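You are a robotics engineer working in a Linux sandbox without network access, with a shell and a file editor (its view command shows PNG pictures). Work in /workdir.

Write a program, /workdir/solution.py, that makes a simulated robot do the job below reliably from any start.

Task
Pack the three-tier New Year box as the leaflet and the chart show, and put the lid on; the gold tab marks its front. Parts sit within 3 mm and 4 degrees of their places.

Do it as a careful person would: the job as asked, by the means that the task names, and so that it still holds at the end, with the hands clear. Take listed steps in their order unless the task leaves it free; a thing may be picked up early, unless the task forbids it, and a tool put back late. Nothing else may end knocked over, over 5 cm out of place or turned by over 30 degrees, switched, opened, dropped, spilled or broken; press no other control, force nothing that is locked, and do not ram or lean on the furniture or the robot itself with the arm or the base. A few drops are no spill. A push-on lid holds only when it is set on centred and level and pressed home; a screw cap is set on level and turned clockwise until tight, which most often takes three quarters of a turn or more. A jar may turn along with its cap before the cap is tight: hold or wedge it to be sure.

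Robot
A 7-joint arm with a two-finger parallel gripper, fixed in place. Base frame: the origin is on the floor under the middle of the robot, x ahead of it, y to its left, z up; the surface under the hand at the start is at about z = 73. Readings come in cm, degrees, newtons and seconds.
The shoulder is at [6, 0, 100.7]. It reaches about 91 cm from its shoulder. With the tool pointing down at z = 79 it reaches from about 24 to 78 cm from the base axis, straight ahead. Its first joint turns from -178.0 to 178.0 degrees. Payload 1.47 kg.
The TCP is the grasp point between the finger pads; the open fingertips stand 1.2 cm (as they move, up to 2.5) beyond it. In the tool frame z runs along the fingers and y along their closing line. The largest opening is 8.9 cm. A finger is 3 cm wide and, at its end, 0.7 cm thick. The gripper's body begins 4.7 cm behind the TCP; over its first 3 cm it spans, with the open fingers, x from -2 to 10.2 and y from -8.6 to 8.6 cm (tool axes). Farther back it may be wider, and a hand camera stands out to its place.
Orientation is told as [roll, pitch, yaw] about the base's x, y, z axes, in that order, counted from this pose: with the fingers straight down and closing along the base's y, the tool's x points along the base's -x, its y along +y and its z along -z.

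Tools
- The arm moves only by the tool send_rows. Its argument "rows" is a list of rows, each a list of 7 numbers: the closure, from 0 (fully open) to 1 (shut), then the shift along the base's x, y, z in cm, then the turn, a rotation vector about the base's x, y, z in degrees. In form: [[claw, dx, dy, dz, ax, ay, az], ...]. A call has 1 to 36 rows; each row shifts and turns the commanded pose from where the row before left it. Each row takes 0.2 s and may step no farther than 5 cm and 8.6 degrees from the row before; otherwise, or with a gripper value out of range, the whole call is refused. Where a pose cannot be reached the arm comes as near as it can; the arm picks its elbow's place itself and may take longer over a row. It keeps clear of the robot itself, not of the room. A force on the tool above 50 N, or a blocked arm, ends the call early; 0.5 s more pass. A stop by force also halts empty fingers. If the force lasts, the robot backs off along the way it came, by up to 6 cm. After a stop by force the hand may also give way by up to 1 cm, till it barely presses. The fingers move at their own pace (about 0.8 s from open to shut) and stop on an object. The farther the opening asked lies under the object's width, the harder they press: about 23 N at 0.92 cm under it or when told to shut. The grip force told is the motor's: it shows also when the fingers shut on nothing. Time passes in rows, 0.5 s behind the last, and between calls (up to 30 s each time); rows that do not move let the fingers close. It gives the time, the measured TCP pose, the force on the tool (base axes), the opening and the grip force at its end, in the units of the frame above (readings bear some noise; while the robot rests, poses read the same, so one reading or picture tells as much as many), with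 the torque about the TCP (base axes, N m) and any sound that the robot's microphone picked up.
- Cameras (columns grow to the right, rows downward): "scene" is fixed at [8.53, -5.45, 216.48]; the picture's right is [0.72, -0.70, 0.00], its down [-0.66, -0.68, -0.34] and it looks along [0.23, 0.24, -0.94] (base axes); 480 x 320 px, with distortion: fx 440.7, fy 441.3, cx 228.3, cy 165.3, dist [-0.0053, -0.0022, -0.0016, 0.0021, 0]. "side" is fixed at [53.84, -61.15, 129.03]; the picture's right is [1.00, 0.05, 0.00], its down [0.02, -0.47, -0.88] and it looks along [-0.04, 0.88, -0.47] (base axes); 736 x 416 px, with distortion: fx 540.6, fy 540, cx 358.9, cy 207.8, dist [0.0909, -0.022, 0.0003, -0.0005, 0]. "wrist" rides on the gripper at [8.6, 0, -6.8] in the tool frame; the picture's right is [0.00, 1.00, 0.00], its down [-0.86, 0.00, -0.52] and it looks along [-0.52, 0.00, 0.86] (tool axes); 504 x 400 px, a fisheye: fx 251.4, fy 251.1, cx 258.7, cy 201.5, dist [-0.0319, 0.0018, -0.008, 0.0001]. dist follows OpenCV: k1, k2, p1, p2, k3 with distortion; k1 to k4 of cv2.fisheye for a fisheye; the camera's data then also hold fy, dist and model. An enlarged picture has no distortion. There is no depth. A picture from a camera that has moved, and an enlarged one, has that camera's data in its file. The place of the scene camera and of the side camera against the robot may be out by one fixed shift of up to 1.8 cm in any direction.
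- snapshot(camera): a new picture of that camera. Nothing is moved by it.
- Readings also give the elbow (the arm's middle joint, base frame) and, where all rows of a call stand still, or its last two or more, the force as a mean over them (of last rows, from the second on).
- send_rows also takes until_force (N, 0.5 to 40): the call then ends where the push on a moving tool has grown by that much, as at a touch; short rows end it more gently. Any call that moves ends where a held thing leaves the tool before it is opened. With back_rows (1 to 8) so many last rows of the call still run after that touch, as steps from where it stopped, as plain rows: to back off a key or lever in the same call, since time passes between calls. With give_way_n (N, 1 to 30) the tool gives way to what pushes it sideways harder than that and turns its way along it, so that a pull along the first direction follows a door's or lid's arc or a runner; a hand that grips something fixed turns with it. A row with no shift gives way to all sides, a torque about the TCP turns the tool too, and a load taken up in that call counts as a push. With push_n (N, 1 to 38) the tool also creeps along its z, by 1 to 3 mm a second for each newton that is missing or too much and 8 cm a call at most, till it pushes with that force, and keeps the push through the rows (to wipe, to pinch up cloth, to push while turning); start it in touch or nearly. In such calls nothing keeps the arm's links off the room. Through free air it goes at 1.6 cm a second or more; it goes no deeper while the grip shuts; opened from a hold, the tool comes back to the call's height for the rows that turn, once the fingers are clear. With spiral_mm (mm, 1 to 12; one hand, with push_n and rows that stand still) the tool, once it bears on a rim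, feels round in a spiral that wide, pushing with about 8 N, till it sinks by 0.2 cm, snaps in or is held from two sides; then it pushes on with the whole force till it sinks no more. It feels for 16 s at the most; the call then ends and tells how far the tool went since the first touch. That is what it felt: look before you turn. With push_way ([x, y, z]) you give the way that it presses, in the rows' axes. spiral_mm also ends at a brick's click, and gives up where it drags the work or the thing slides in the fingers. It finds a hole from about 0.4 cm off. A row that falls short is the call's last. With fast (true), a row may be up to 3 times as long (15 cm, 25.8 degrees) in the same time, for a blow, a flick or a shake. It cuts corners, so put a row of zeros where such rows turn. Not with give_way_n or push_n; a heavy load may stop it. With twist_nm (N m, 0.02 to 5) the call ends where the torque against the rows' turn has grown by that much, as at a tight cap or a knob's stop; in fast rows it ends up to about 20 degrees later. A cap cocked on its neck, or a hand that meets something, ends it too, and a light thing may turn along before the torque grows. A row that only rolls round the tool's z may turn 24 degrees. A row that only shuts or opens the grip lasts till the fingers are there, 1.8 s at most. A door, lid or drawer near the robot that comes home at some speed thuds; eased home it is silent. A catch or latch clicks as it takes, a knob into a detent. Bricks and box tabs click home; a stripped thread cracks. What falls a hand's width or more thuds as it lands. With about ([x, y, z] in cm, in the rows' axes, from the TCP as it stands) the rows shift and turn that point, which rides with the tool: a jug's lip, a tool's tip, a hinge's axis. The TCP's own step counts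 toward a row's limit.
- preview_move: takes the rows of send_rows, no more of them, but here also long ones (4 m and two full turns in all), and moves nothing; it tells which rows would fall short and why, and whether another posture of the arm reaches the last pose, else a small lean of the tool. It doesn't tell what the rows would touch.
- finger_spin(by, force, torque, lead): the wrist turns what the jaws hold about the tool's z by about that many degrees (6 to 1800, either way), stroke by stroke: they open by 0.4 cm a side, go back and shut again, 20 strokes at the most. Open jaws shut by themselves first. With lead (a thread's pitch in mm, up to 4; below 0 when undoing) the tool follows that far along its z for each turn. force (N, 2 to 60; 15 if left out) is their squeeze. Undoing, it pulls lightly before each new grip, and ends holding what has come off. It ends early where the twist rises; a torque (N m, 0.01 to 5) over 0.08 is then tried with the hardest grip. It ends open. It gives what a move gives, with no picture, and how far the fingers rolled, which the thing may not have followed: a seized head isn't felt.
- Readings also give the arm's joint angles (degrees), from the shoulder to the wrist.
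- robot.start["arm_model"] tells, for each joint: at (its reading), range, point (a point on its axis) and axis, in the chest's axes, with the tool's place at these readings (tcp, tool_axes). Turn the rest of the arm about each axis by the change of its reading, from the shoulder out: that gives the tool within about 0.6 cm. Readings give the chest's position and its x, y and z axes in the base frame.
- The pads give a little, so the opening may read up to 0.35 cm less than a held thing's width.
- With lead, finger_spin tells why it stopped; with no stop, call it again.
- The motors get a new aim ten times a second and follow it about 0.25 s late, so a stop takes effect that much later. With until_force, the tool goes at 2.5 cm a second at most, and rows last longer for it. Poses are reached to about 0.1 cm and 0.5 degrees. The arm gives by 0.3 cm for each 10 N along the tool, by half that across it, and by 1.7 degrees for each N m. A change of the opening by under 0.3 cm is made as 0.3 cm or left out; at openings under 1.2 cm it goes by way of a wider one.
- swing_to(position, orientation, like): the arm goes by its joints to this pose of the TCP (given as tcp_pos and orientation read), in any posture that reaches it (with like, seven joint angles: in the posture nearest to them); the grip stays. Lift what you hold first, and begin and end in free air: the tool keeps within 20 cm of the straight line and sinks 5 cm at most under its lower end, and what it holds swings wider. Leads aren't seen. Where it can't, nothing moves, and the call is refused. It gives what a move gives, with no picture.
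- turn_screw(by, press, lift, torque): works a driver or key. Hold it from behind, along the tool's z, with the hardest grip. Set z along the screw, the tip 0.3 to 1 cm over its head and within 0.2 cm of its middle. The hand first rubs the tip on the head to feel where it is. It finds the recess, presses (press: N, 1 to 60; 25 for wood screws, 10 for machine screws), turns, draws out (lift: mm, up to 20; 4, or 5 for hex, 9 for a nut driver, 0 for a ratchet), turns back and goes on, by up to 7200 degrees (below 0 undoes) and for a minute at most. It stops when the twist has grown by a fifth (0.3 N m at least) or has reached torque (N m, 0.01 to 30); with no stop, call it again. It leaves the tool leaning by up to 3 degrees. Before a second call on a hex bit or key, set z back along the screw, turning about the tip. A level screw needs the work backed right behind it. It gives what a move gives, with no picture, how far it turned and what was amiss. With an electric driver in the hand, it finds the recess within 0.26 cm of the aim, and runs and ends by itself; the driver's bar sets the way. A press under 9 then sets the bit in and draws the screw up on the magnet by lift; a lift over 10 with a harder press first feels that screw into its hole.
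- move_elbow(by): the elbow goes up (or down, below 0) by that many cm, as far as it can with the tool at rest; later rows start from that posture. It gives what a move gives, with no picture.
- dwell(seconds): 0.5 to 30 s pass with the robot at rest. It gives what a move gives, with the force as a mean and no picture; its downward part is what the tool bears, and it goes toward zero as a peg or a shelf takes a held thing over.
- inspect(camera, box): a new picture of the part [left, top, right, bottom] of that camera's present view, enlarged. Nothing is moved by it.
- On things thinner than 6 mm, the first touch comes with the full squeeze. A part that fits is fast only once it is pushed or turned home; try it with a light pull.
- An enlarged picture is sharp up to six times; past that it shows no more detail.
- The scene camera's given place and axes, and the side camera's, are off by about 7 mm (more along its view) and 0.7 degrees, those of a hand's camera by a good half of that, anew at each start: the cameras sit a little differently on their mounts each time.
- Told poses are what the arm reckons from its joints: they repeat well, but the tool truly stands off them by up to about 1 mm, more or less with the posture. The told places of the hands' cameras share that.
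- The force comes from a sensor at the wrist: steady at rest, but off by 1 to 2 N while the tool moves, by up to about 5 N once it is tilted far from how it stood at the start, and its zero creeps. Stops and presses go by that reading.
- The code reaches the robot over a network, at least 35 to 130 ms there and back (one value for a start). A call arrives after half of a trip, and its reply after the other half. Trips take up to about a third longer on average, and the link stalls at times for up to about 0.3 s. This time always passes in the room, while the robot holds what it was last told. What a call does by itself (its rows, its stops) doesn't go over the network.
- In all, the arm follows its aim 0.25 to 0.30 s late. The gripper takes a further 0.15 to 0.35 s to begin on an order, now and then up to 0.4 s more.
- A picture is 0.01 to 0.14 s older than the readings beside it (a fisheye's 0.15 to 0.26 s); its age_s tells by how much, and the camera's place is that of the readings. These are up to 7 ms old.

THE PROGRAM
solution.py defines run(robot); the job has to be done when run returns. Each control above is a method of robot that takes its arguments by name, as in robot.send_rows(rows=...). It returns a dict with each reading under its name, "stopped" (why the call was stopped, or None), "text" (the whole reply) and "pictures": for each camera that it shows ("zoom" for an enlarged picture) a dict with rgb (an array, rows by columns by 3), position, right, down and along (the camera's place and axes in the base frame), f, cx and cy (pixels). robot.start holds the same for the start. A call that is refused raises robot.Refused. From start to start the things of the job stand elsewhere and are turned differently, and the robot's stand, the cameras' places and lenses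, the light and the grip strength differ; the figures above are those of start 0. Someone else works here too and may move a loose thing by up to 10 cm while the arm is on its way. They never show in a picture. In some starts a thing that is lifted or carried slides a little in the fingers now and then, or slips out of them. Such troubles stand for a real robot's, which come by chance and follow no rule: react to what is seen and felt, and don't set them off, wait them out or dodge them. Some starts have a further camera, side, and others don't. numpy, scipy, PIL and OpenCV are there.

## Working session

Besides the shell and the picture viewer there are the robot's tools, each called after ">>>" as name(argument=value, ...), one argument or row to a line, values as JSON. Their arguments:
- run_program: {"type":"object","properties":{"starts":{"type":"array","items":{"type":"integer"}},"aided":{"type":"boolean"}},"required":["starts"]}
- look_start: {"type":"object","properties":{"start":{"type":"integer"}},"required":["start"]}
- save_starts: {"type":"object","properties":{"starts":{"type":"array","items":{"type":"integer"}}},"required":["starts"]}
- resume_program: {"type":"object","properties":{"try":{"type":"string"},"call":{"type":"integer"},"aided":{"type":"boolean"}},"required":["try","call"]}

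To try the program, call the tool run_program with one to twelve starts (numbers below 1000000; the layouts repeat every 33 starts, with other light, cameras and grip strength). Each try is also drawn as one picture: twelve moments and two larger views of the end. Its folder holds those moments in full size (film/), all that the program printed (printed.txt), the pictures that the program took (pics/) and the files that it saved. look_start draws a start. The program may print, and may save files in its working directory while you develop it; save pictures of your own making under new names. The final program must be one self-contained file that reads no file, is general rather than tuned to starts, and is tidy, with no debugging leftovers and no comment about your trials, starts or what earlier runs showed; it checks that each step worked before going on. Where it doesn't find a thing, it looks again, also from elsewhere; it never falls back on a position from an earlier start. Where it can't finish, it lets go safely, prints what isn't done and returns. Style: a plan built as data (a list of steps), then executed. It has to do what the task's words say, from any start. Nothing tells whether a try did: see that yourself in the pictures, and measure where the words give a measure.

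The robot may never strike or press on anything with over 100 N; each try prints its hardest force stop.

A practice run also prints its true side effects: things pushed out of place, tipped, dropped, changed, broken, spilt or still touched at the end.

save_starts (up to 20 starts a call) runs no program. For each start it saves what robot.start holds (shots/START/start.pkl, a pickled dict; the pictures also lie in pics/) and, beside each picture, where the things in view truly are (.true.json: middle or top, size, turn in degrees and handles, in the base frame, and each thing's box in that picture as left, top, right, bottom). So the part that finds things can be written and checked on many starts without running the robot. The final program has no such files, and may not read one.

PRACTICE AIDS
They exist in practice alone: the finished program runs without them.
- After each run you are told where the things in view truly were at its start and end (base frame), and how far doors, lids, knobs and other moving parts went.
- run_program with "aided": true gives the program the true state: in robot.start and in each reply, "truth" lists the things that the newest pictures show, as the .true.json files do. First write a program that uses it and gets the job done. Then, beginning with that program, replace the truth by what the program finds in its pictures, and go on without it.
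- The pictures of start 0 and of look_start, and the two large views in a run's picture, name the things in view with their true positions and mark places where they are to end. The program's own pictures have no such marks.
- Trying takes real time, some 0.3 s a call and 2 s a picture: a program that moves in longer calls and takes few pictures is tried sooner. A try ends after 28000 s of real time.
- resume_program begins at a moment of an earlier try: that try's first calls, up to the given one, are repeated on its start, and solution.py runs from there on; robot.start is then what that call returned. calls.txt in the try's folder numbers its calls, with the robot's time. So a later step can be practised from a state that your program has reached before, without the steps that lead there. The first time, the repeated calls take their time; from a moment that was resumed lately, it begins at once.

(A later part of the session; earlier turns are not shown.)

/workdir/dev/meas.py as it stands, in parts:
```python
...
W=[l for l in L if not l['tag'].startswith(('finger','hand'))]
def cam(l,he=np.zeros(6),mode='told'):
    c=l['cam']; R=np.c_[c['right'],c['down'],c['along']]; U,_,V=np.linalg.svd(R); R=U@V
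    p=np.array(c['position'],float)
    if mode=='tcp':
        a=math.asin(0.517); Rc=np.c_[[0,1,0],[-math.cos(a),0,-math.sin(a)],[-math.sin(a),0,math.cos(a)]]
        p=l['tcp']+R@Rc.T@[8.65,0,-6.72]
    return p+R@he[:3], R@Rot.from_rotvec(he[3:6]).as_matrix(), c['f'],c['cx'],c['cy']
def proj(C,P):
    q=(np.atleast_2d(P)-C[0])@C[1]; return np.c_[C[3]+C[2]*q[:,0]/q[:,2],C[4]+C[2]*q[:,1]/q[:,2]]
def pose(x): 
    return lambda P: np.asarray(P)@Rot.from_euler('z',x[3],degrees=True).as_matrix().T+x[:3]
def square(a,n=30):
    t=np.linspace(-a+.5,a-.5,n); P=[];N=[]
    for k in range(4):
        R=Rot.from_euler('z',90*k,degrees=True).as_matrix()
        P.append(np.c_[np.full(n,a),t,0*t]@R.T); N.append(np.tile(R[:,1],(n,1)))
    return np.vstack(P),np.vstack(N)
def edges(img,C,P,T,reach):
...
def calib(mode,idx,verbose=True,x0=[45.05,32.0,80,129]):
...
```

```bash
cd /workdir; grep RAW runs/009_start1/printed.txt | cut -c5- | sed 's/  */ /g'; cd dev; cat > meas5.py <<'EOF'
from meas import *
W[:]=pickle.load(open('/workdir/runs/009_start1/log.pkl','rb'))
x=calib('tcp',range(5),x0=[51.8,0.7,80,-86],verbose=False); he=x[5:]
def fit(l,x):
    C=cam(l,he,'tcp'); rgb=l['cam']['rgb'].astype('f4'); img=rgb[...,0]-rgb[...,1]
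    for reach in (20,6,4):
        P,T=square(7.32); F=pose(x); uv,n,s,d=edges(img,C,F(P),F(T)-F(0*T),reach)
        sg=np.sign(((proj(C,x[:3])-uv)*n).sum(1))[:,None]; k=(d*sg).argmax(1); uv=uv+n*s[k][:,None]
        x=least_squares(lambda x:((proj(C,pose(x)(P))-uv)*n).sum(1),x,loss='soft_l1',f_scale=.3).x
    return x
t=np.array([63.7,23.5,78.8,167.]); last=None
for l in W[5:]:
    if l['tag']=='T':
        t=fit(l,t); u=np.array([math.cos(math.radians(t[3]+90)),math.sin(math.radians(t[3]+90)),0])
        print(np.round(t,2), '' if last is None else f"{last['tag']} tcp below rim {78.8-last['tcp'][2]:.2f} half-thickness {(last['tcp']-t[:3])@u-7.8:.2f}")
    else: last=l
EOF
python3 meas5.py
```

```text
zero [ 0.02 -0.02 0.01] [ 0. 0.2 -0. ] [1.5, -6.6, -1.4, 118.7, -0.2, 68.1, 0.1]
yaw+ [ 0.02 -0.02 0.01] [-0. 0.2 -0.1] [1.5, -6.6, -1.4, 118.7, -0.2, 68.1, 0.1]
yaw+ [ 0.02 -0.02 0.01] [-0. 0.2 -0.3] [1.5, -6.6, -1.4, 118.7, -0.2, 68.1, 0.1]
yaw+ [ 0.02 -0.02 0.01] [-0. 0.2 0. ] [1.5, -6.6, -1.5, 118.7, -0.2, 68.1, -0.4]
yaw+ [ 0.02 -0.02 0.01] [-0. 0.2 -0.1] [1.5, -6.6, -1.5, 118.7, -0.2, 68.1, -0.4]
yaw+ [ 0.02 -0.02 0.01] [-0. 0.2 -0.2] [1.5, -6.6, -1.5, 118.7, -0.2, 68.1, -0.4]
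yaw+ [ 0.02 -0.02 0.01] [-0. 0.2 0.1] [1.5, -6.6, -1.5, 118.7, -0.2, 68.1, -0.9]
yaw+ [ 0.02 -0.02 0.01] [-0. 0.2 -0. ] [1.5, -6.6, -1.5, 118.7, -0.2, 68.1, -0.8]
yaw+ [ 0.02 -0.02 0.01] [-0. 0.2 -0.2] [1.5, -6.6, -1.5, 118.7, -0.2, 68.1, -0.8]
yaw+ [ 0.02 -0.02 0.01] [-0. 0.2 0.1] [1.6, -6.6, -1.5, 118.7, -0.2, 68.1, -1.3]
yaw+ [ 0.02 -0.02 0.01] [-0. 0.2 0. ] [1.6, -6.6, -1.5, 118.7, -0.2, 68.1, -1.3]
yaw+ [ 0.02 -0.02 0.01] [-0. 0.2 -0.1] [1.6, -6.6, -1.5, 118.7, -0.2, 68.1, -1.3]
yaw+ [ 0.02 -0.02 0.01] [-0. 0.2 -0.3] [1.6, -6.6, -1.5, 118.7, -0.2, 68.1, -1.3]
yaw- [ 0.02 -0.02 0.01] [-0. 0.2 -0.1] [1.6, -6.6, -1.5, 118.7, -0.2, 68.1, -1.3]
yaw- [ 0.02 -0.02 0.01] [-0. 0.2 0. ] [1.6, -6.6, -1.5, 118.7, -0.2, 68.1, -1.3]
yaw- [ 0.02 -0.02 0.01] [-0. 0.2 0.1] [1.6, -6.6, -1.5, 118.7, -0.2, 68.1, -1.3]
yaw- [ 0.02 -0.02 0.01] [-0. 0.2 0.3] [1.6, -6.6, -1.5, 118.7, -0.2, 68.1, -1.3]
yaw- [ 0.02 -0.03 0.01] [-0. 0.2 -0. ] [1.5, -6.6, -1.5, 118.7, -0.2, 68.1, -0.9]
yaw- [ 0.02 -0.03 0.01] [-0. 0.2 0.1] [1.5, -6.6, -1.5, 118.7, -0.2, 68.1, -0.8]
yaw- [ 0.02 -0.03 0.01] [-0. 0.2 0.2] [1.5, -6.6, -1.5, 118.7, -0.2, 68.1, -0.8]
yaw- [ 0.02 -0.03 0.01] [-0. 0.2 -0.1] [1.5, -6.6, -1.5, 118.7, -0.2, 68.1, -0.3]
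y+ [ 0.02 -0.06 0.01] [-0. 0.2 -0.1] [1.5, -6.6, -1.5, 118.7, -0.2, 68.1, -0.4]
y+ [-0.05 0. 0. ] [-0. 0.2 -0.1] [1.6, -6.7, -1.4, 118.8, -0.2, 68.1, -0.2]
y+ [-0.06 -0.04 -0.01] [-0. 0.2 -0.1] [1.6, -6.7, -1.4, 118.8, -0.2, 68.1, -0.3]
y+ [ 0.04 0. -0.01] [-0. 0.2 -0.1] [1.6, -6.5, -1.4, 118.6, -0.2, 68.1, -0.2]
y+ [ 0.03 -0.04 0. ] [-0. 0.2 -0.1] [1.6, -6.5, -1.4, 118.6, -0.2, 68.1, -0.2]
y+ [-0.03 0.02 0. ] [-0. 0.2 -0.1] [1.6, -6.6, -1.3, 118.7, -0.2, 68.1, -0.1]
y+ [-0.03 -0.02 0. ] [-0. 0.2 -0.1] [1.6, -6.6, -1.3, 118.7, -0.2, 68.1, -0.1]
y+ [-0.03 -0.05 0. ] [-0. 0.2 -0.1] [1.6, -6.6, -1.3, 118.7, -0.2, 68.1, -0.1]
y+ [ 0. -0.07 0. ] [-0. 0.2 -0.2] [1.6, -6.6, -1.3, 118.7, -0.2, 68.1, 0.0]
y+ [ 0.01 -0. 0.02] [-0. 0.2 -0.2] [1.7, -6.6, -1.2, 118.7, -0.1, 68.1, 0.1]
y+ [ 0.01 -0.02 0.02] [-0. 0.2 -0.1] [1.7, -6.6, -1.2, 118.7, -0.1, 68.1, 0.1]
y+ [ 0.01 -0.05 0.02] [-0. 0.2 -0.1] [1.7, -6.6, -1.2, 118.7, -0.1, 68.1, 0.1]
y- [ 0.01 -0.02 0.02] [-0. 0.2 -0.1] [1.7, -6.6, -1.2, 118.7, -0.1, 68.1, 0.1]
y- [0.01 0.01 0.02] [-0. 0.2 -0.1] [1.7, -6.6, -1.2, 118.7, -0.1, 68.1, 0.1]
y- [0.01 0.04 0.02] [-0. 0.2 -0.1] [1.7, -6.6, -1.2, 118.7, -0.1, 68.1, 0.1]
y- [ 0.07 -0.01 0. ] [-0. 0.2 -0.1] [1.7, -6.5, -1.3, 118.6, -0.1, 68.2, -0.1]
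y- [-0.01 -0.04 0.01] [-0. 0.2 -0.1] [1.6, -6.6, -1.3, 118.7, -0.2, 68.1, -0.1]
y- [-0.02 -0.01 0. ] [-0. 0.2 -0.1] [1.6, -6.6, -1.3, 118.7, -0.2, 68.1, -0.1]
y- [-0.02 0.02 0. ] [-0. 0.2 -0.1] [1.6, -6.6, -1.3, 118.7, -0.2, 68.1, -0.1]
y- [-0.02 0.05 0. ] [-0. 0.2 -0.1] [1.6, -6.6, -1.3, 118.7, -0.2, 68.1, -0.1]
move [-0.01 -0.02 -0.05] [0. 0.1 0. ] [0.8, -5.0, -1.8, 120.1, -0.2, 64.9, 3.3]
wiggle0.3 [-0.02 0. -0.02] [-0. -0. 0.] [0.8, -5.1, -1.8, 120.2, -0.2, 64.9, 3.3]
ring0.3 [-0.01 -0.01 0.01] [-0. -0. 0.] [0.8, -5.1, -1.8, 120.1, -0.2, 64.9, 3.3]
move [0.03 0.01 0.01] [ 0. 0.1 -0.1] [1.1, -3.8, -1.8, 115.9, -0.1, 68.0, 0.5]
wiggle0.3 [-0.07 -0.01 -0.01] [ 0.2 0.1 -0. ] [1.0, -3.9, -1.8, 116.0, 0.0, 68.0, 0.3]
ring0.3 [-0.03 0.02 -0.03] [-0. -0. -0.1] [1.1, -4.0, -1.8, 116.1, -0.1, 67.9, 0.5]
move [ 0.04 0.01 -0.02] [-0. -0. -0.] [0.3, -2.5, -2.6, 112.1, -0.1, 70.4, -1.6]
wiggle0.3 [-0.01 -0.01 -0.05] [-0.1 -0.1 -0.1] [0.3, -2.6, -2.6, 112.3, -0.2, 70.3, -1.4]
ring0.3 [ 0.01 0.03 -0.03] [-0.1 0. -0. ] [0.3, -2.6, -2.6, 112.2, -0.2, 70.4, -1.4]
move [0.01 0.01 0.03] [-0.1 -0.1 -0.2] [0.7, -5.6, -2.2, 114.5, -0.3, 71.1, -1.6]
wiggle0.3 [ 0.05 -0.01 0.01] [0.1 0. 0.1] [0.7, -5.5, -2.2, 114.3, -0.2, 71.2, -2.1]
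ring0.3 [ 0.04 0.01 -0.05] [0.1 0. 0.1] [0.7, -5.5, -2.2, 114.4, -0.2, 71.1, -2.1]
move [ 0.01 -0.04 0.05] [ 0.1 -0.1 -0.1] [1.0, -4.4, -1.8, 111.9, -0.1, 72.4, 0.0]
wiggle0.3 [-0.01 -0.03 0. ] [ 0.1 -0.1 -0.2] [1.0, -4.4, -1.8, 112.0, 0.0, 72.4, 0.0]
ring0.3 [-0.01 -0.04 0. ] [ 0.1 -0. -0.2] [1.0, -4.4, -1.8, 111.9, 0.0, 72.4, 0.0]
move [-0.01 -0. 0.03] [ 0.1 0. -0.2] [1.1, -6.0, -1.9, 111.1, -0.1, 74.9, -4.3]
wiggle0.3 [0.03 0.02 0. ] [ 0.2 -0.1 -0.1] [1.1, -6.0, -2.0, 111.1, 0.0, 74.8, -4.5]
ring0.3 [-0. -0.01 0.03] [ 0. -0.1 -0.1] [1.1, -6.1, -1.9, 111.2, -0.2, 74.7, -4.3]
move [-0.01 -0.04 0.03] [ 0. -0.2 -0.3] [0.9, -5.3, -2.6, 111.1, -0.2, 74.0, -8.9]
wiggle1 [-0.03 -0.01 0.04] [ 0. -0.2 -0.1] [0.9, -5.4, -2.5, 111.2, -0.2, 74.0, -9.1]
ring1 [-0.04 0. 0.01] [ 0.1 -0.1 0.1] [0.9, -5.2, -2.5, 111.0, -0.1, 74.2, -9.3]
move [0.03 0.04 0.02] [ 0.1 -0.1 -0.2] [1.7, -2.5, -1.9, 109.7, 0.0, 72.7, -11.4]
wiggle1 [-0.01 -0.06 0.05] [-0.2 0.1 -0.2] [1.7, -2.5, -1.8, 109.6, -0.3, 72.9, -11.2]
ring1 [0.05 0.04 0.04] [ 0. -0.1 -0.1] [1.7, -2.5, -1.9, 109.7, -0.1, 72.7, -11.5]
move [-0.04 -0.07 0.02] [ 0. -0.1 0.1] [2.2, -2.9, -1.1, 111.9, 0.0, 70.8, -5.8]
wiggle1 [-0.03 -0.08 -0. ] [ 0. -0.1 -0. ] [2.2, -2.8, -1.0, 111.9, 0.0, 70.8, -5.7]
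ring1 [ 0.01 0. -0.02] [-0.1 -0.2 -0.1] [2.2, -2.8, -1.0, 111.9, -0.1, 70.7, -5.4]
move [ 0. -0.06 -0. ] [-0.1 -0.2 0.2] [1.7, -2.3, -1.5, 110.2, -0.2, 71.9, -3.8]
wiggle1 [-0.03 -0.03 0.01] [-0.3 -0.2 -0.3] [1.7, -2.5, -1.3, 110.4, -0.3, 71.8, -3.2]
ring1 [0.02 0.03 0.03] [-0.1 -0.1 0.1] [1.7, -2.2, -1.4, 110.0, -0.2, 72.1, -3.6]
move [ 0.02 -0. -0.04] [ 0. -0. 0.] [2.7, -1.1, -0.4, 109.2, -0.1, 71.9, -6.1]
wiggle1 [ 0.03 -0.01 0.01] [ 0. -0.2 -0.1] [2.7, -1.2, -0.4, 109.3, 0.0, 71.7, -6.1]
ring1 [ 0.01 -0.01 -0. ] [ 0. -0.2 -0.1] [2.7, -1.2, -0.4, 109.3, 0.0, 71.7, -6.1]
move [ 0.07 0.01 -0. ] [ 0. -0.2 -0. ] [3.7, 2.9, 0.6, 104.8, 0.0, 72.1, -6.7]
wiggle1 [-0.03 -0.04 0.02] [ 0. -0.2 0.1] [3.6, 2.7, 0.6, 105.0, 0.0, 72.1, -6.8]
ring1 [ 0.02 -0.03 -0.02] [ 0. -0.1 -0. ] [3.6, 2.9, 0.6, 104.9, 0.0, 72.1, -6.7]
[ 63.67  23.51  78.85 166.91] 
[ 63.72  23.68  78.84 166.8 ] push0.5 tcp below rim -1.94 half-thickness 0.68
[ 63.73  23.71  78.83 166.87] push0.8 tcp below rim -1.79 half-thickness 0.66
[ 63.94  24.43  78.85 166.85] push1.2 tcp below rim -1.30 half-thickness 1.28
[ 63.94  24.45  78.86 166.85] push1.7 tcp below rim -0.80 half-thickness 1.44
[ 63.94  24.43  78.85 166.85] push2.5 tcp below rim 0.08 half-thickness 1.51
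[ 63.93  24.44  78.84 166.86] push3.3 tcp below rim 0.85 half-thickness 1.39
[ 63.93  24.45  78.84 166.82] push3.9 tcp below rim 1.42 half-thickness 1.42
[ 64.    24.6   78.86 166.95] push4.5 tcp below rim 1.96 half-thickness 1.65
```

```bash
cd /workdir; df -h . | tail -1; mkdir -p src; cat > src/10_geometry.py <<'EOF'
# ---------------------------------------------------------------- geometry

UP = np.array([0.0, 0.0, 1.0])
FINGERS_DOWN = np.diag([1.0, -1.0, -1.0])


def wrap(angle, period=360.0):
    return (angle + period / 2) % period - period / 2


def toward(angle):
    return np.array([math.cos(math.radians(angle)), math.sin(math.radians(angle)), 0.0])


def bearing(vector):
    return math.degrees(math.atan2(vector[1], vector[0]))


def turn(vector):
    return Rotation.from_rotvec(np.array(vector, float), degrees=True).as_matrix()


def turn_of(matrix):
    return Rotation.from_matrix(matrix).as_rotvec(degrees=True)


def frame(position=(0, 0, 0), axes=None, yaw=0.0):
    pose = np.eye(4)
    pose[:3, :3] = turn(UP * yaw) if axes is None else axes
    pose[:3, 3] = position
    return pose


def carry(pose, points):
    return np.asarray(points, float) @ pose[:3, :3].T + pose[:3, 3]


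def shifted(pose, shift):
    return frame(pose[:3, 3] + shift, pose[:3, :3])


def nudged(pose, step):
    """The pose moved by a shift and a turn, both in its own axes."""
    return pose @ frame(step[:3], turn(step[3:]))


def yaw_of(pose):
    return bearing(pose[:3, 0])


def tilt_of(pose):
    return math.degrees(math.acos(min(1.0, abs(pose[2, 2]))))


def apart(a, b):
    return math.hypot(a[0] - b[0], a[1] - b[1])


def hand_at(position, heading, lean=(0, 0, 0)):
    """A hand pose: its camera stands toward heading, and lean turns it from the vertical."""
    return frame(position, turn(lean) @ turn(UP * heading) @ FINGERS_DOWN)


def lean_toward(direction, angle):
    """The lean that swings the fingertips toward a direction."""
    return toward(direction - 90) * angle


def heading_and_lean(hand):
    axis = np.cross(-UP, hand[:3, 2])
    lean = axis / max(np.linalg.norm(axis), 1e-9) * tilt_of(hand)
    return bearing(turn(-lean) @ hand[:3, 0]), lean


EOF
cat > src/00_head.py <<'EOF'
"""Packs the three-tier New Year box. Lengths are in cm, angles in degrees, forces in N."""
import itertools
import math
from dataclasses import dataclass, field

import cv2
import numpy as np
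from scipy import ndimage
from scipy.optimize import least_squares, linear_sum_assignment
from scipy.spatial.transform import Rotation

TABLE = 73.0
SHOULDER = np.array([6.0, 0.0, 100.7])


class Trouble(Exception):
    """A step did not work."""


EOF
cat > src/20_arm.py <<'EOF'
# ---------------------------------------------------------------- arm

WIDEST = 8.88


def azimuth(position):
    return bearing(np.asarray(position) - SHOULDER)


def polar(hand):
    """Azimuth, radius, height, wrist roll and lean of a hand pose, as seen from the shoulder."""
    heading, lean = heading_and_lean(hand)
    angle = azimuth(hand[:3, 3])
    return np.r_[angle, apart(hand[:3, 3], SHOULDER), hand[2, 3], wrap(angle - heading), turn(-UP * angle) @ lean]


def from_polar(state):
    angle, radius, height, roll = state[:4]
    position = SHOULDER * [1, 1, 0] + toward(angle) * radius + UP * height
    return hand_at(position, angle - roll, turn(UP * angle) @ state[4:])


class Arm:
    """Moves the hand and keeps its latest readings."""

    def __init__(self, robot):
        self.robot = robot
        self.claw = 0.0
        self.read(robot.start)

    def read(self, reply):
        axes = Rotation.from_euler("xyz", reply["orientation"], degrees=True).as_matrix()
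        self.pose = frame(reply["tcp_pos"], axes @ np.diag([-1.0, 1.0, -1.0]))
        self.gap = reply["finger_gap"]
        self.force = np.array(reply["contact_force"], float)
        self.moment = np.array(reply["moment"], float)
        self.joints = reply["joint angles"]
        self.stopped = reply["stopped"]

    def follow(self, poses, rest=1, **options):
        """Goes through the poses, a row for each. Tells whether it got through unstopped."""
        rows, last = [], self.pose
        for pose in list(poses) + [poses[-1]] * rest:
            step = np.r_[pose[:3, 3] - last[:3, 3], turn_of(pose[:3, :3] @ last[:3, :3].T)]
            pieces = max(1, math.ceil(np.linalg.norm(step[:3]) / 4.9), math.ceil(np.linalg.norm(step[3:]) / 8.5))
            rows += [[self.claw] + [float(v) for v in step / pieces]] * pieces
            last = pose
        for first in range(0, len(rows), 36):
            self.read(self.robot.send_rows(rows=rows[first:first + 36], **options))
            if self.stopped:
                return False
        return True

    def line(self, goal, pace=3.0, start=None):
        """Poses on the straight way to the goal, pace apart."""
        start = self.pose if start is None else start
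        shift, spin = goal[:3, 3] - start[:3, 3], turn_of(goal[:3, :3] @ start[:3, :3].T)
        count = max(1, math.ceil(np.linalg.norm(shift) / pace), math.ceil(np.linalg.norm(spin) / min(8.0, 5 * pace)))
        return [frame(start[:3, 3] + shift * k / count, turn(spin * k / count) @ start[:3, :3]) for k in range(1, count + 1)]

    def arc(self, goal, pace=4.0, start=None):
        """Poses on a way round the shoulder that keeps the wrist off its stop."""
        a, b = polar(self.pose if start is None else start), polar(goal)
        length = math.hypot(math.radians(b[0] - a[0]) * max(a[1], b[1]), *(b[1:3] - a[1:3]))
        spin = abs(b[0] - b[3] - a[0] + a[3]) + np.linalg.norm(b[4:] - a[4:])
        count = max(1, math.ceil(length / pace), math.ceil(spin / 8.0))
        return [from_polar(a + (b - a) * k / count) for k in range(1, count + 1)]


EOF
cat > dev/harness.py <<'EOF'


# ======================= development harness =======================
import pickle as _pickle, time as _time, traceback as _tb
class _Rec:
    def __init__(s, robot):
        s._r = robot; s.Refused = robot.Refused; s.start = robot.start; s.log = []; s._add("start", {}, robot.start)
    def _add(s, name, kw, r):
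        r = dict(r); r["pictures"] = {k: {a: b for a, b in v.items() if a != "rgb"} for k, v in (r.get("pictures") or {}).items()}
        s.log.append((name, kw, r))
    def __getattr__(s, name):
        f = getattr(s._r, name)
        def call(**kw):
            try: r = f(**kw)
            except s.Refused as e:
                s.log.append((name, kw, {"refused": str(e)})); print(f"   [{len(s.log)-1}] {name} REFUSED {e}"); raise
            s._add(name, kw, r)
            if r.get("stopped"): print(f"   [{len(s.log)-1}] {name} stopped: {r['stopped']} at {r.get('tcp_pos')} F {r.get('contact_force')} M {r.get('moment')}")
            for k in r:
                if 'sound' in k or 'heard' in k: print(f"   [{len(s.log)-1}] {k}: {r[k]}")
            return r
        return call
_run = run
_REC = None
def run(robot):
    global _REC
    _REC = rec = _Rec(robot); t = _time.time()
    try: _run(rec)
    except BaseException:
        _tb.print_exc(); raise
    finally:
        _pickle.dump(rec.log, open("log.pkl", "wb")); print("real time %.0f s, cpu %.0f s, %d calls" % (_time.time() - t, _time.process_time(), len(rec.log)))
        print("\n" * 2500)
EOF
cat > dev/exp_survey.py <<'EOF'
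def run(robot):
    arm = Arm(robot)
    first = True
    for az in (100, 75, 50, 25, 0, -25, -45):
        goal = from_polar(np.r_[az, 56, 110, 0, lean_toward(0, 24)])
        if first:
            mid = from_polar(np.r_[azimuth(arm.pose[:3, 3]), 45, 108, 0, 0, 0, 0])
            o = Rotation.from_matrix(mid[:3, :3] @ np.diag([-1.0, 1, -1])).as_euler("xyz", degrees=True)
            arm.read(robot.swing_to(position=list(map(float, mid[:3, 3])), orientation=list(map(float, o)), like=[azimuth(mid[:3, 3]), 0, 0, 105, 0, 75, 0])); first = False
            print(arm.joints)
        arm.follow(arm.arc(goal), rest=2); print(az, arm.joints, np.round(arm.pose[:3, 3] - goal[:3, 3], 2))
        robot.snapshot(camera="wrist")
        if az in (100, 0):
            arm.read(robot.move_elbow(by=10)); print("elbow", arm.joints)
EOF
cat src/00_head.py src/10_geometry.py src/20_arm.py dev/exp_survey.py dev/harness.py > solution.py
```

```text
/dev/vda        252G  1.6G   80G   2% /
```

>>> run_program(
  starts=[4],
  aided=true,
)

```text
start 4: the program ran to its end; ended at 27 s after 17 calls; force stops 0; side effects: none; picture: runs/010_start4/film.png
truly, at the start (base frame, cm): footed bottom tier middle [55.0, 5.7, 76.5], turned -88.0 degrees; lacquer tier middle [40.9, 25.7, 75.9], turned -5.0 degrees; lacquer tier middle [62.7, 25.5, 75.9], turned -11.0 degrees; lacquer lid middle [62.9, 48.9, 74.6], turned -84.0 degrees; long divider middle [49.9, 43.4, 75.6], turned -88.0 degrees; long divider middle [46.9, 43.3, 75.6], turned -88.0 degrees; long divider middle [43.9, 43.2, 75.6], turned -88.0 degrees; long divider middle [40.9, 43.1, 75.6], turned -88.0 degrees; long divider middle [37.9, 43.0, 75.6], turned -88.0 degrees; short divider middle [34.9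, 43.1, 75.6], turned -88.0 degrees; taro cup middle [63.1, -33.9, 75.8], turned -42.0 degrees; carrot cup middle [38.9, 0.0, 74.8], turned -22.0 degrees; lotus root cup middle [51.2, -16.0, 75.8], turned 82.0 degrees; kelp roll cup middle [35.3, -34.4, 74.8], turned -100.0 degrees; black bean cup middle [51.1, -7.7, 75.8], turned -6.0 degrees; chestnut cup middle [69.7, 4.6, 74.8], turned 109.0 degrees
truly, at the end (base frame, cm): footed bottom tier middle [55.0, 5.7, 76.5], turned -88.0 degrees; lacquer tier middle [40.9, 25.7, 75.9], turned -5.0 degrees; lacquer tier middle [62.7, 25.5, 75.9], turned -11.0 degrees; lacquer lid middle [62.9, 48.9, 74.6], turned -84.0 degrees; long divider middle [49.9, 43.4, 75.6], turned -88.0 degrees; long divider middle [46.9, 43.3, 75.6], turned -88.0 degrees; long divider middle [43.9, 43.2, 75.6], turned -88.0 degrees; long divider middle [40.9, 43.1, 75.6], turned -88.0 degrees; long divider middle [37.9, 43.0, 75.6], turned -88.0 degrees; short divider middle [34.9, 43.1, 75.6], turned -88.0 degrees; taro cup middle [63.1, -33.9, 75.8], turned -42.0 degrees; carrot cup middle [38.9, 0.0, 74.8], turned -22.0 degrees; lotus root cup middle [51.2, -16.0, 75.8], turned 82.0 degrees; kelp roll cup middle [35.3, -34.4, 74.8], turned -100.0 degrees; black bean cup middle [51.1, -7.7, 75.8], turned -6.0 degrees; chestnut cup middle [69.7, 4.6, 74.8], turned 109.0 degrees
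```

```bash
cd /workdir; ls; ls src dev runs; cat src/*.py; cat dev/harness.py; cat dev/exp_survey.py
```

```text
dev
pics
runs
shots
solution.py
src
start0
view
dev:
exp_survey.py
harness.py
lib0.py
meas.py
meas2.py
meas3.py
meas4.py
meas5.py
mont.py
truth.py

runs:
002_start1
003_start0
005_start0
006_start0
007_start0
008_start1
009_start1
010_start4

src:
00_head.py
10_geometry.py
20_arm.py
"""Packs the three-tier New Year box. Lengths are in cm, angles in degrees, forces in N."""
import itertools
import math
from dataclasses import dataclass, field

import cv2
import numpy as np
from scipy import ndimage
from scipy.optimize import least_squares, linear_sum_assignment
from scipy.spatial.transform import Rotation

TABLE = 73.0
SHOULDER = np.array([6.0, 0.0, 100.7])


class Trouble(Exception):
    """A step did not work."""


# ---------------------------------------------------------------- geometry

UP = np.array([0.0, 0.0, 1.0])
FINGERS_DOWN = np.diag([1.0, -1.0, -1.0])


def wrap(angle, period=360.0):
    return (angle + period / 2) % period - period / 2


def toward(angle):
    return np.array([math.cos(math.radians(angle)), math.sin(math.radians(angle)), 0.0])


def bearing(vector):
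    return math.degrees(math.atan2(vector[1], vector[0]))


def turn(vector):
    return Rotation.from_rotvec(np.array(vector, float), degrees=True).as_matrix()


def turn_of(matrix):
    return Rotation.from_matrix(matrix).as_rotvec(degrees=True)


def frame(position=(0, 0, 0), axes=None, yaw=0.0):
    pose = np.eye(4)
    pose[:3, :3] = turn(UP * yaw) if axes is None else axes
    pose[:3, 3] = position
    return pose


def carry(pose, points):
    return np.asarray(points, float) @ pose[:3, :3].T + pose[:3, 3]


def shifted(pose, shift):
    return frame(pose[:3, 3] + shift, pose[:3, :3])


def nudged(pose, step):
    """The pose moved by a shift and a turn, both in its own axes."""
    return pose @ frame(step[:3], turn(step[3:]))


def yaw_of(pose):
    return bearing(pose[:3, 0])


def tilt_of(pose):
    return math.degrees(math.acos(min(1.0, abs(pose[2, 2]))))


def apart(a, b):
    return math.hypot(a[0] - b[0], a[1] - b[1])


def hand_at(position, heading, lean=(0, 0, 0)):
    """A hand pose: its camera stands toward heading, and lean turns it from the vertical."""
    return frame(position, turn(lean) @ turn(UP * heading) @ FINGERS_DOWN)


def lean_toward(direction, angle):
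    """The lean that swings the fingertips toward a direction."""
    return toward(direction - 90) * angle


def heading_and_lean(hand):
    axis = np.cross(-UP, hand[:3, 2])
    lean = axis / max(np.linalg.norm(axis), 1e-9) * tilt_of(hand)
    return bearing(turn(-lean) @ hand[:3, 0]), lean


# ---------------------------------------------------------------- arm

WIDEST = 8.88


def azimuth(position):
    return bearing(np.asarray(position) - SHOULDER)


def polar(hand):
    """Azimuth, radius, height, wrist roll and lean of a hand pose, as seen from the shoulder."""
    heading, lean = heading_and_lean(hand)
    angle = azimuth(hand[:3, 3])
    return np.r_[angle, apart(hand[:3, 3], SHOULDER), hand[2, 3], wrap(angle - heading), turn(-UP * angle) @ lean]


def from_polar(state):
    angle, radius, height, roll = state[:4]
    position = SHOULDER * [1, 1, 0] + toward(angle) * radius + UP * height
    return hand_at(position, angle - roll, turn(UP * angle) @ state[4:])


class Arm:
    """Moves the hand and keeps its latest readings."""

    def __init__(self, robot):
        self.robot = robot
        self.claw = 0.0
        self.read(robot.start)

    def read(self, reply):
        axes = Rotation.from_euler("xyz", reply["orientation"], degrees=True).as_matrix()
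        self.pose = frame(reply["tcp_pos"], axes @ np.diag([-1.0, 1.0, -1.0]))
        self.gap = reply["finger_gap"]
        self.force = np.array(reply["contact_force"], float)
        self.moment = np.array(reply["moment"], float)
        self.joints = reply["joint angles"]
        self.stopped = reply["stopped"]

    def follow(self, poses, rest=1, **options):
        """Goes through the poses, a row for each. Tells whether it got through unstopped."""
        rows, last = [], self.pose
        for pose in list(poses) + [poses[-1]] * rest:
            step = np.r_[pose[:3, 3] - last[:3, 3], turn_of(pose[:3, :3] @ last[:3, :3].T)]
            pieces = max(1, math.ceil(np.linalg.norm(step[:3]) / 4.9), math.ceil(np.linalg.norm(step[3:]) / 8.5))
            rows += [[self.claw] + [float(v) for v in step / pieces]] * pieces
            last = pose
        for first in range(0, len(rows), 36):
            self.read(self.robot.send_rows(rows=rows[first:first + 36], **options))
            if self.stopped:
                return False
        return True

    def line(self, goal, pace=3.0, start=None):
        """Poses on the straight way to the goal, pace apart."""
        start = self.pose if start is None else start
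        shift, spin = goal[:3, 3] - start[:3, 3], turn_of(goal[:3, :3] @ start[:3, :3].T)
        count = max(1, math.ceil(np.linalg.norm(shift) / pace), math.ceil(np.linalg.norm(spin) / min(8.0, 5 * pace)))
        return [frame(start[:3, 3] + shift * k / count, turn(spin * k / count) @ start[:3, :3]) for k in range(1, count + 1)]

    def arc(self, goal, pace=4.0, start=None):
        """Poses on a way round the shoulder that keeps the wrist off its stop."""
        a, b = polar(self.pose if start is None else start), polar(goal)
        length = math.hypot(math.radians(b[0] - a[0]) * max(a[1], b[1]), *(b[1:3] - a[1:3]))
        spin = abs(b[0] - b[3] - a[0] + a[3]) + np.linalg.norm(b[4:] - a[4:])
        count = max(1, math.ceil(length / pace), math.ceil(spin / 8.0))
        return [from_polar(a + (b - a) * k / count) for k in range(1, count + 1)]




# ======================= development harness =======================
import pickle as _pickle, time as _time, traceback as _tb
class _Rec:
    def __init__(s, robot):
        s._r = robot; s.Refused = robot.Refused; s.start = robot.start; s.log = []; s._add("start", {}, robot.start)
    def _add(s, name, kw, r):
        r = dict(r); r["pictures"] = {k: {a: b for a, b in v.items() if a != "rgb"} for k, v in (r.get("pictures") or {}).items()}
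        s.log.append((name, kw, r))
    def __getattr__(s, name):
        f = getattr(s._r, name)
        def call(**kw):
            try: r = f(**kw)
            except s.Refused as e:
                s.log.append((name, kw, {"refused": str(e)})); print(f"   [{len(s.log)-1}] {name} REFUSED {e}"); raise
            s._add(name, kw, r)
            if r.get("stopped"): print(f"   [{len(s.log)-1}] {name} stopped: {r['stopped']} at {r.get('tcp_pos')} F {r.get('contact_force')} M {r.get('moment')}")
            for k in r:
                if 'sound' in k or 'heard' in k: print(f"   [{len(s.log)-1}] {k}: {r[k]}")
            return r
        return call
_run = run
_REC = None
def run(robot):
    global _REC
    _REC = rec = _Rec(robot); t = _time.time()
    try: _run(rec)
    except BaseException:
        _tb.print_exc(); raise
    finally:
        _pickle.dump(rec.log, open("log.pkl", "wb")); print("real time %.0f s, cpu %.0f s, %d calls" % (_time.time() - t, _time.process_time(), len(rec.log)))
        print("\n" * 2500)
def run(robot):
    arm = Arm(robot)
    first = True
    for az in (100, 75, 50, 25, 0, -25, -45):
        goal = from_polar(np.r_[az, 56, 110, 0, lean_toward(0, 24)])
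        if first:
            mid = from_polar(np.r_[azimuth(arm.pose[:3, 3]), 45, 108, 0, 0, 0, 0])
            o = Rotation.from_matrix(mid[:3, :3] @ np.diag([-1.0, 1, -1])).as_euler("xyz", degrees=True)
            arm.read(robot.swing_to(position=list(map(float, mid[:3, 3])), orientation=list(map(float, o)), like=[azimuth(mid[:3, 3]), 0, 0, 105, 0, 75, 0])); first = False
            print(arm.joints)
        arm.follow(arm.arc(goal), rest=2); print(az, arm.joints, np.round(arm.pose[:3, 3] - goal[:3, 3], 2))
        robot.snapshot(camera="wrist")
        if az in (100, 0):
            arm.read(robot.move_elbow(by=10)); print("elbow", arm.joints)
```

```bash
cd /workdir; ls runs/010_start4 runs/010_start4/pics; grep -v '^$' runs/010_start4/printed.txt; cat runs/010_start4/calls.txt; cat dev/mont.py dev/truth.py
```

```text
runs/010_start4:
calls.txt
film
film.png
log.pkl
pics
printed.txt
solution.py

runs/010_start4/pics:
000_scene.json
000_scene.png
000_side.json
000_side.png
000_wrist.json
000_wrist.png
004_wrist.json
004_wrist.png
007_wrist.json
007_wrist.png
010_wrist.json
010_wrist.png
012_wrist.json
012_wrist.png
014_wrist.json
014_wrist.png
018_wrist.json
018_wrist.png
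021_wrist.json
021_wrist.png
[-16.0, -5.4, 0.6, 104.4, 0.0, 81.1, -0.1]
100 [41.4, -4.7, 56.6, 106.4, 5.7, 52.3, -3.8] [-0.06  0.04  0.04]
elbow [41.4, -4.7, 56.6, 106.4, 5.7, 52.3, -3.8]
75 [29.9, -3.7, 43.7, 106.7, 4.0, 52.1, -2.6] [-0.01 -0.04 -0.06]
50 [18.2, -3.2, 30.9, 106.7, 2.6, 51.9, -2.1] [-0.02 -0.03  0.05]
25 [6.4, -2.8, 18.2, 106.7, 0.9, 52.0, -0.4] [-0.03  0.   -0.04]
0 [-5.4, -2.6, 5.3, 106.5, 0.5, 52.0, -0.6] [0.03 0.01 0.06]
elbow [-5.4, -2.6, 5.3, 106.5, 0.5, 52.0, -0.6]
-25 [-17.3, -2.7, -7.6, 106.9, -0.3, 51.9, 0.3] [-0.07 -0.   -0.06]
-45 [-26.8, -2.6, -17.8, 106.5, -1.2, 51.9, 1.0] [ 0.06 -0.06  0.04]
real time 15 s, cpu 1 s, 18 calls
1 3.4 s swing_to
2 10.2 s send_rows
3 10.3 s snapshot
4 11.2 s move_elbow
5 13.6 s send_rows
6 13.7 s snapshot
7 16.1 s send_rows
8 16.2 s snapshot
9 18.6 s send_rows
10 18.6 s snapshot
11 21.1 s send_rows
12 21.1 s snapshot
13 22.1 s move_elbow
14 24.5 s send_rows
15 24.5 s snapshot
16 26.6 s send_rows
17 26.6 s snapshot
import sys, cv2, numpy as np
def montage(files, out, cols=3, w=None, labels=None):
    ims=[cv2.imread(f) if isinstance(f,str) else f for f in files]
    if w is None: w=ims[0].shape[1]
    ims=[cv2.resize(i,(w,int(i.shape[0]*w/i.shape[1])),interpolation=cv2.INTER_AREA if w<i.shape[1] else cv2.INTER_CUBIC) for i in ims]
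    h=max(i.shape[0] for i in ims)
    rows=(len(ims)+cols-1)//cols
    M=np.zeros((rows*h,cols*w,3),np.uint8)
    for k,i in enumerate(ims):
        if labels: cv2.putText(i,str(labels[k]),(4,16),0,0.55,(0,255,0),2)
        M[(k//cols)*h:(k//cols)*h+i.shape[0],(k%cols)*w:(k%cols+1)*w]=i
    cv2.imwrite(out,M)
if __name__=="__main__":
    montage(sys.argv[4:],sys.argv[1],int(sys.argv[2]),int(sys.argv[3]),[f.split('/')[-1][:3] for f in sys.argv[4:]])
import json,glob,pickle,numpy as np
def truth(s):
    out={}
    for c in ['scene','side','wrist']:
        try: d=json.load(open(f'/workdir/shots/{s}/pics/000_{c}.true.json'))
        except FileNotFoundError: continue
        for t in d['things']:
            out[(t['name'],tuple(t['centre']))]=t
    return list(out.values())
```

```bash
cd /workdir; python3 dev/mont.py view/m.png 3 504 runs/010_start4/pics/0{04,07,10,12,14,18,21}_wrist.png runs/010_start4/pics/000_scene.png; python3 -c "
import pickle
L=pickle.load(open('runs/010_start4/log.pkl','rb'))
print(L[3][2].keys()); print(L[3][2]['pictures']); print(L[3][2]['text']); print(L[2][2]['text']); print(L[0][2].keys())"
```

```text
dict_keys(['stopped', 'text', 'taken', 'truth', 'pictures'])
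{'wrist': {'position': array([ -4.57,  60.25, 119.69]), 'right': array([ 0.9846,  0.1748, -0.0021]), 'down': array([ 0.1737, -0.9768,  0.125 ]), 'along': array([ 0.0197, -0.1235, -0.9921]), 'f': 251.4, 'cx': 258.7, 'cy': 201.5, 'fy': 251.1, 'dist': array([-0.0319,  0.0018, -0.008 ,  0.0001]), 'model': 'fisheye', 'age_s': 0.17}}
taken
time: 10.2
tcp_pos: [-3.78, 55.19, 110.04]
orientation: [0.0, 24.0, -80.0]
contact_force: [0.1, 0.5, -0.1]
mean force: [-0.28, 0.18, 0.05]
moment: [-0.06, 0.01, 0.01]
finger_gap: 8.88
grasp_force: 0.1
joint angles: [41.4, -4.7, 56.6, 106.4, 5.7, 52.3, -3.8]
elbow: [3.5, 3.59, 130.09]
joints allow a turn about the tool's z of: [160.0, -170.0]
chest position: [0.0, 0.01, 100.7]
chest axes: [[1.0, 0.0, 0.0], [0.0, 1.0, 0.0], [0.0, 0.0, 1.0]]
dict_keys(['stopped', 'text', 'time', 'tcp_pos', 'orientation', 'contact_force', 'moment', 'finger_gap', 'grasp_force', 'joint angles', 'elbow', 'chest position', 'chest axes', 'truth', 'pictures', 'arm_model'])
```

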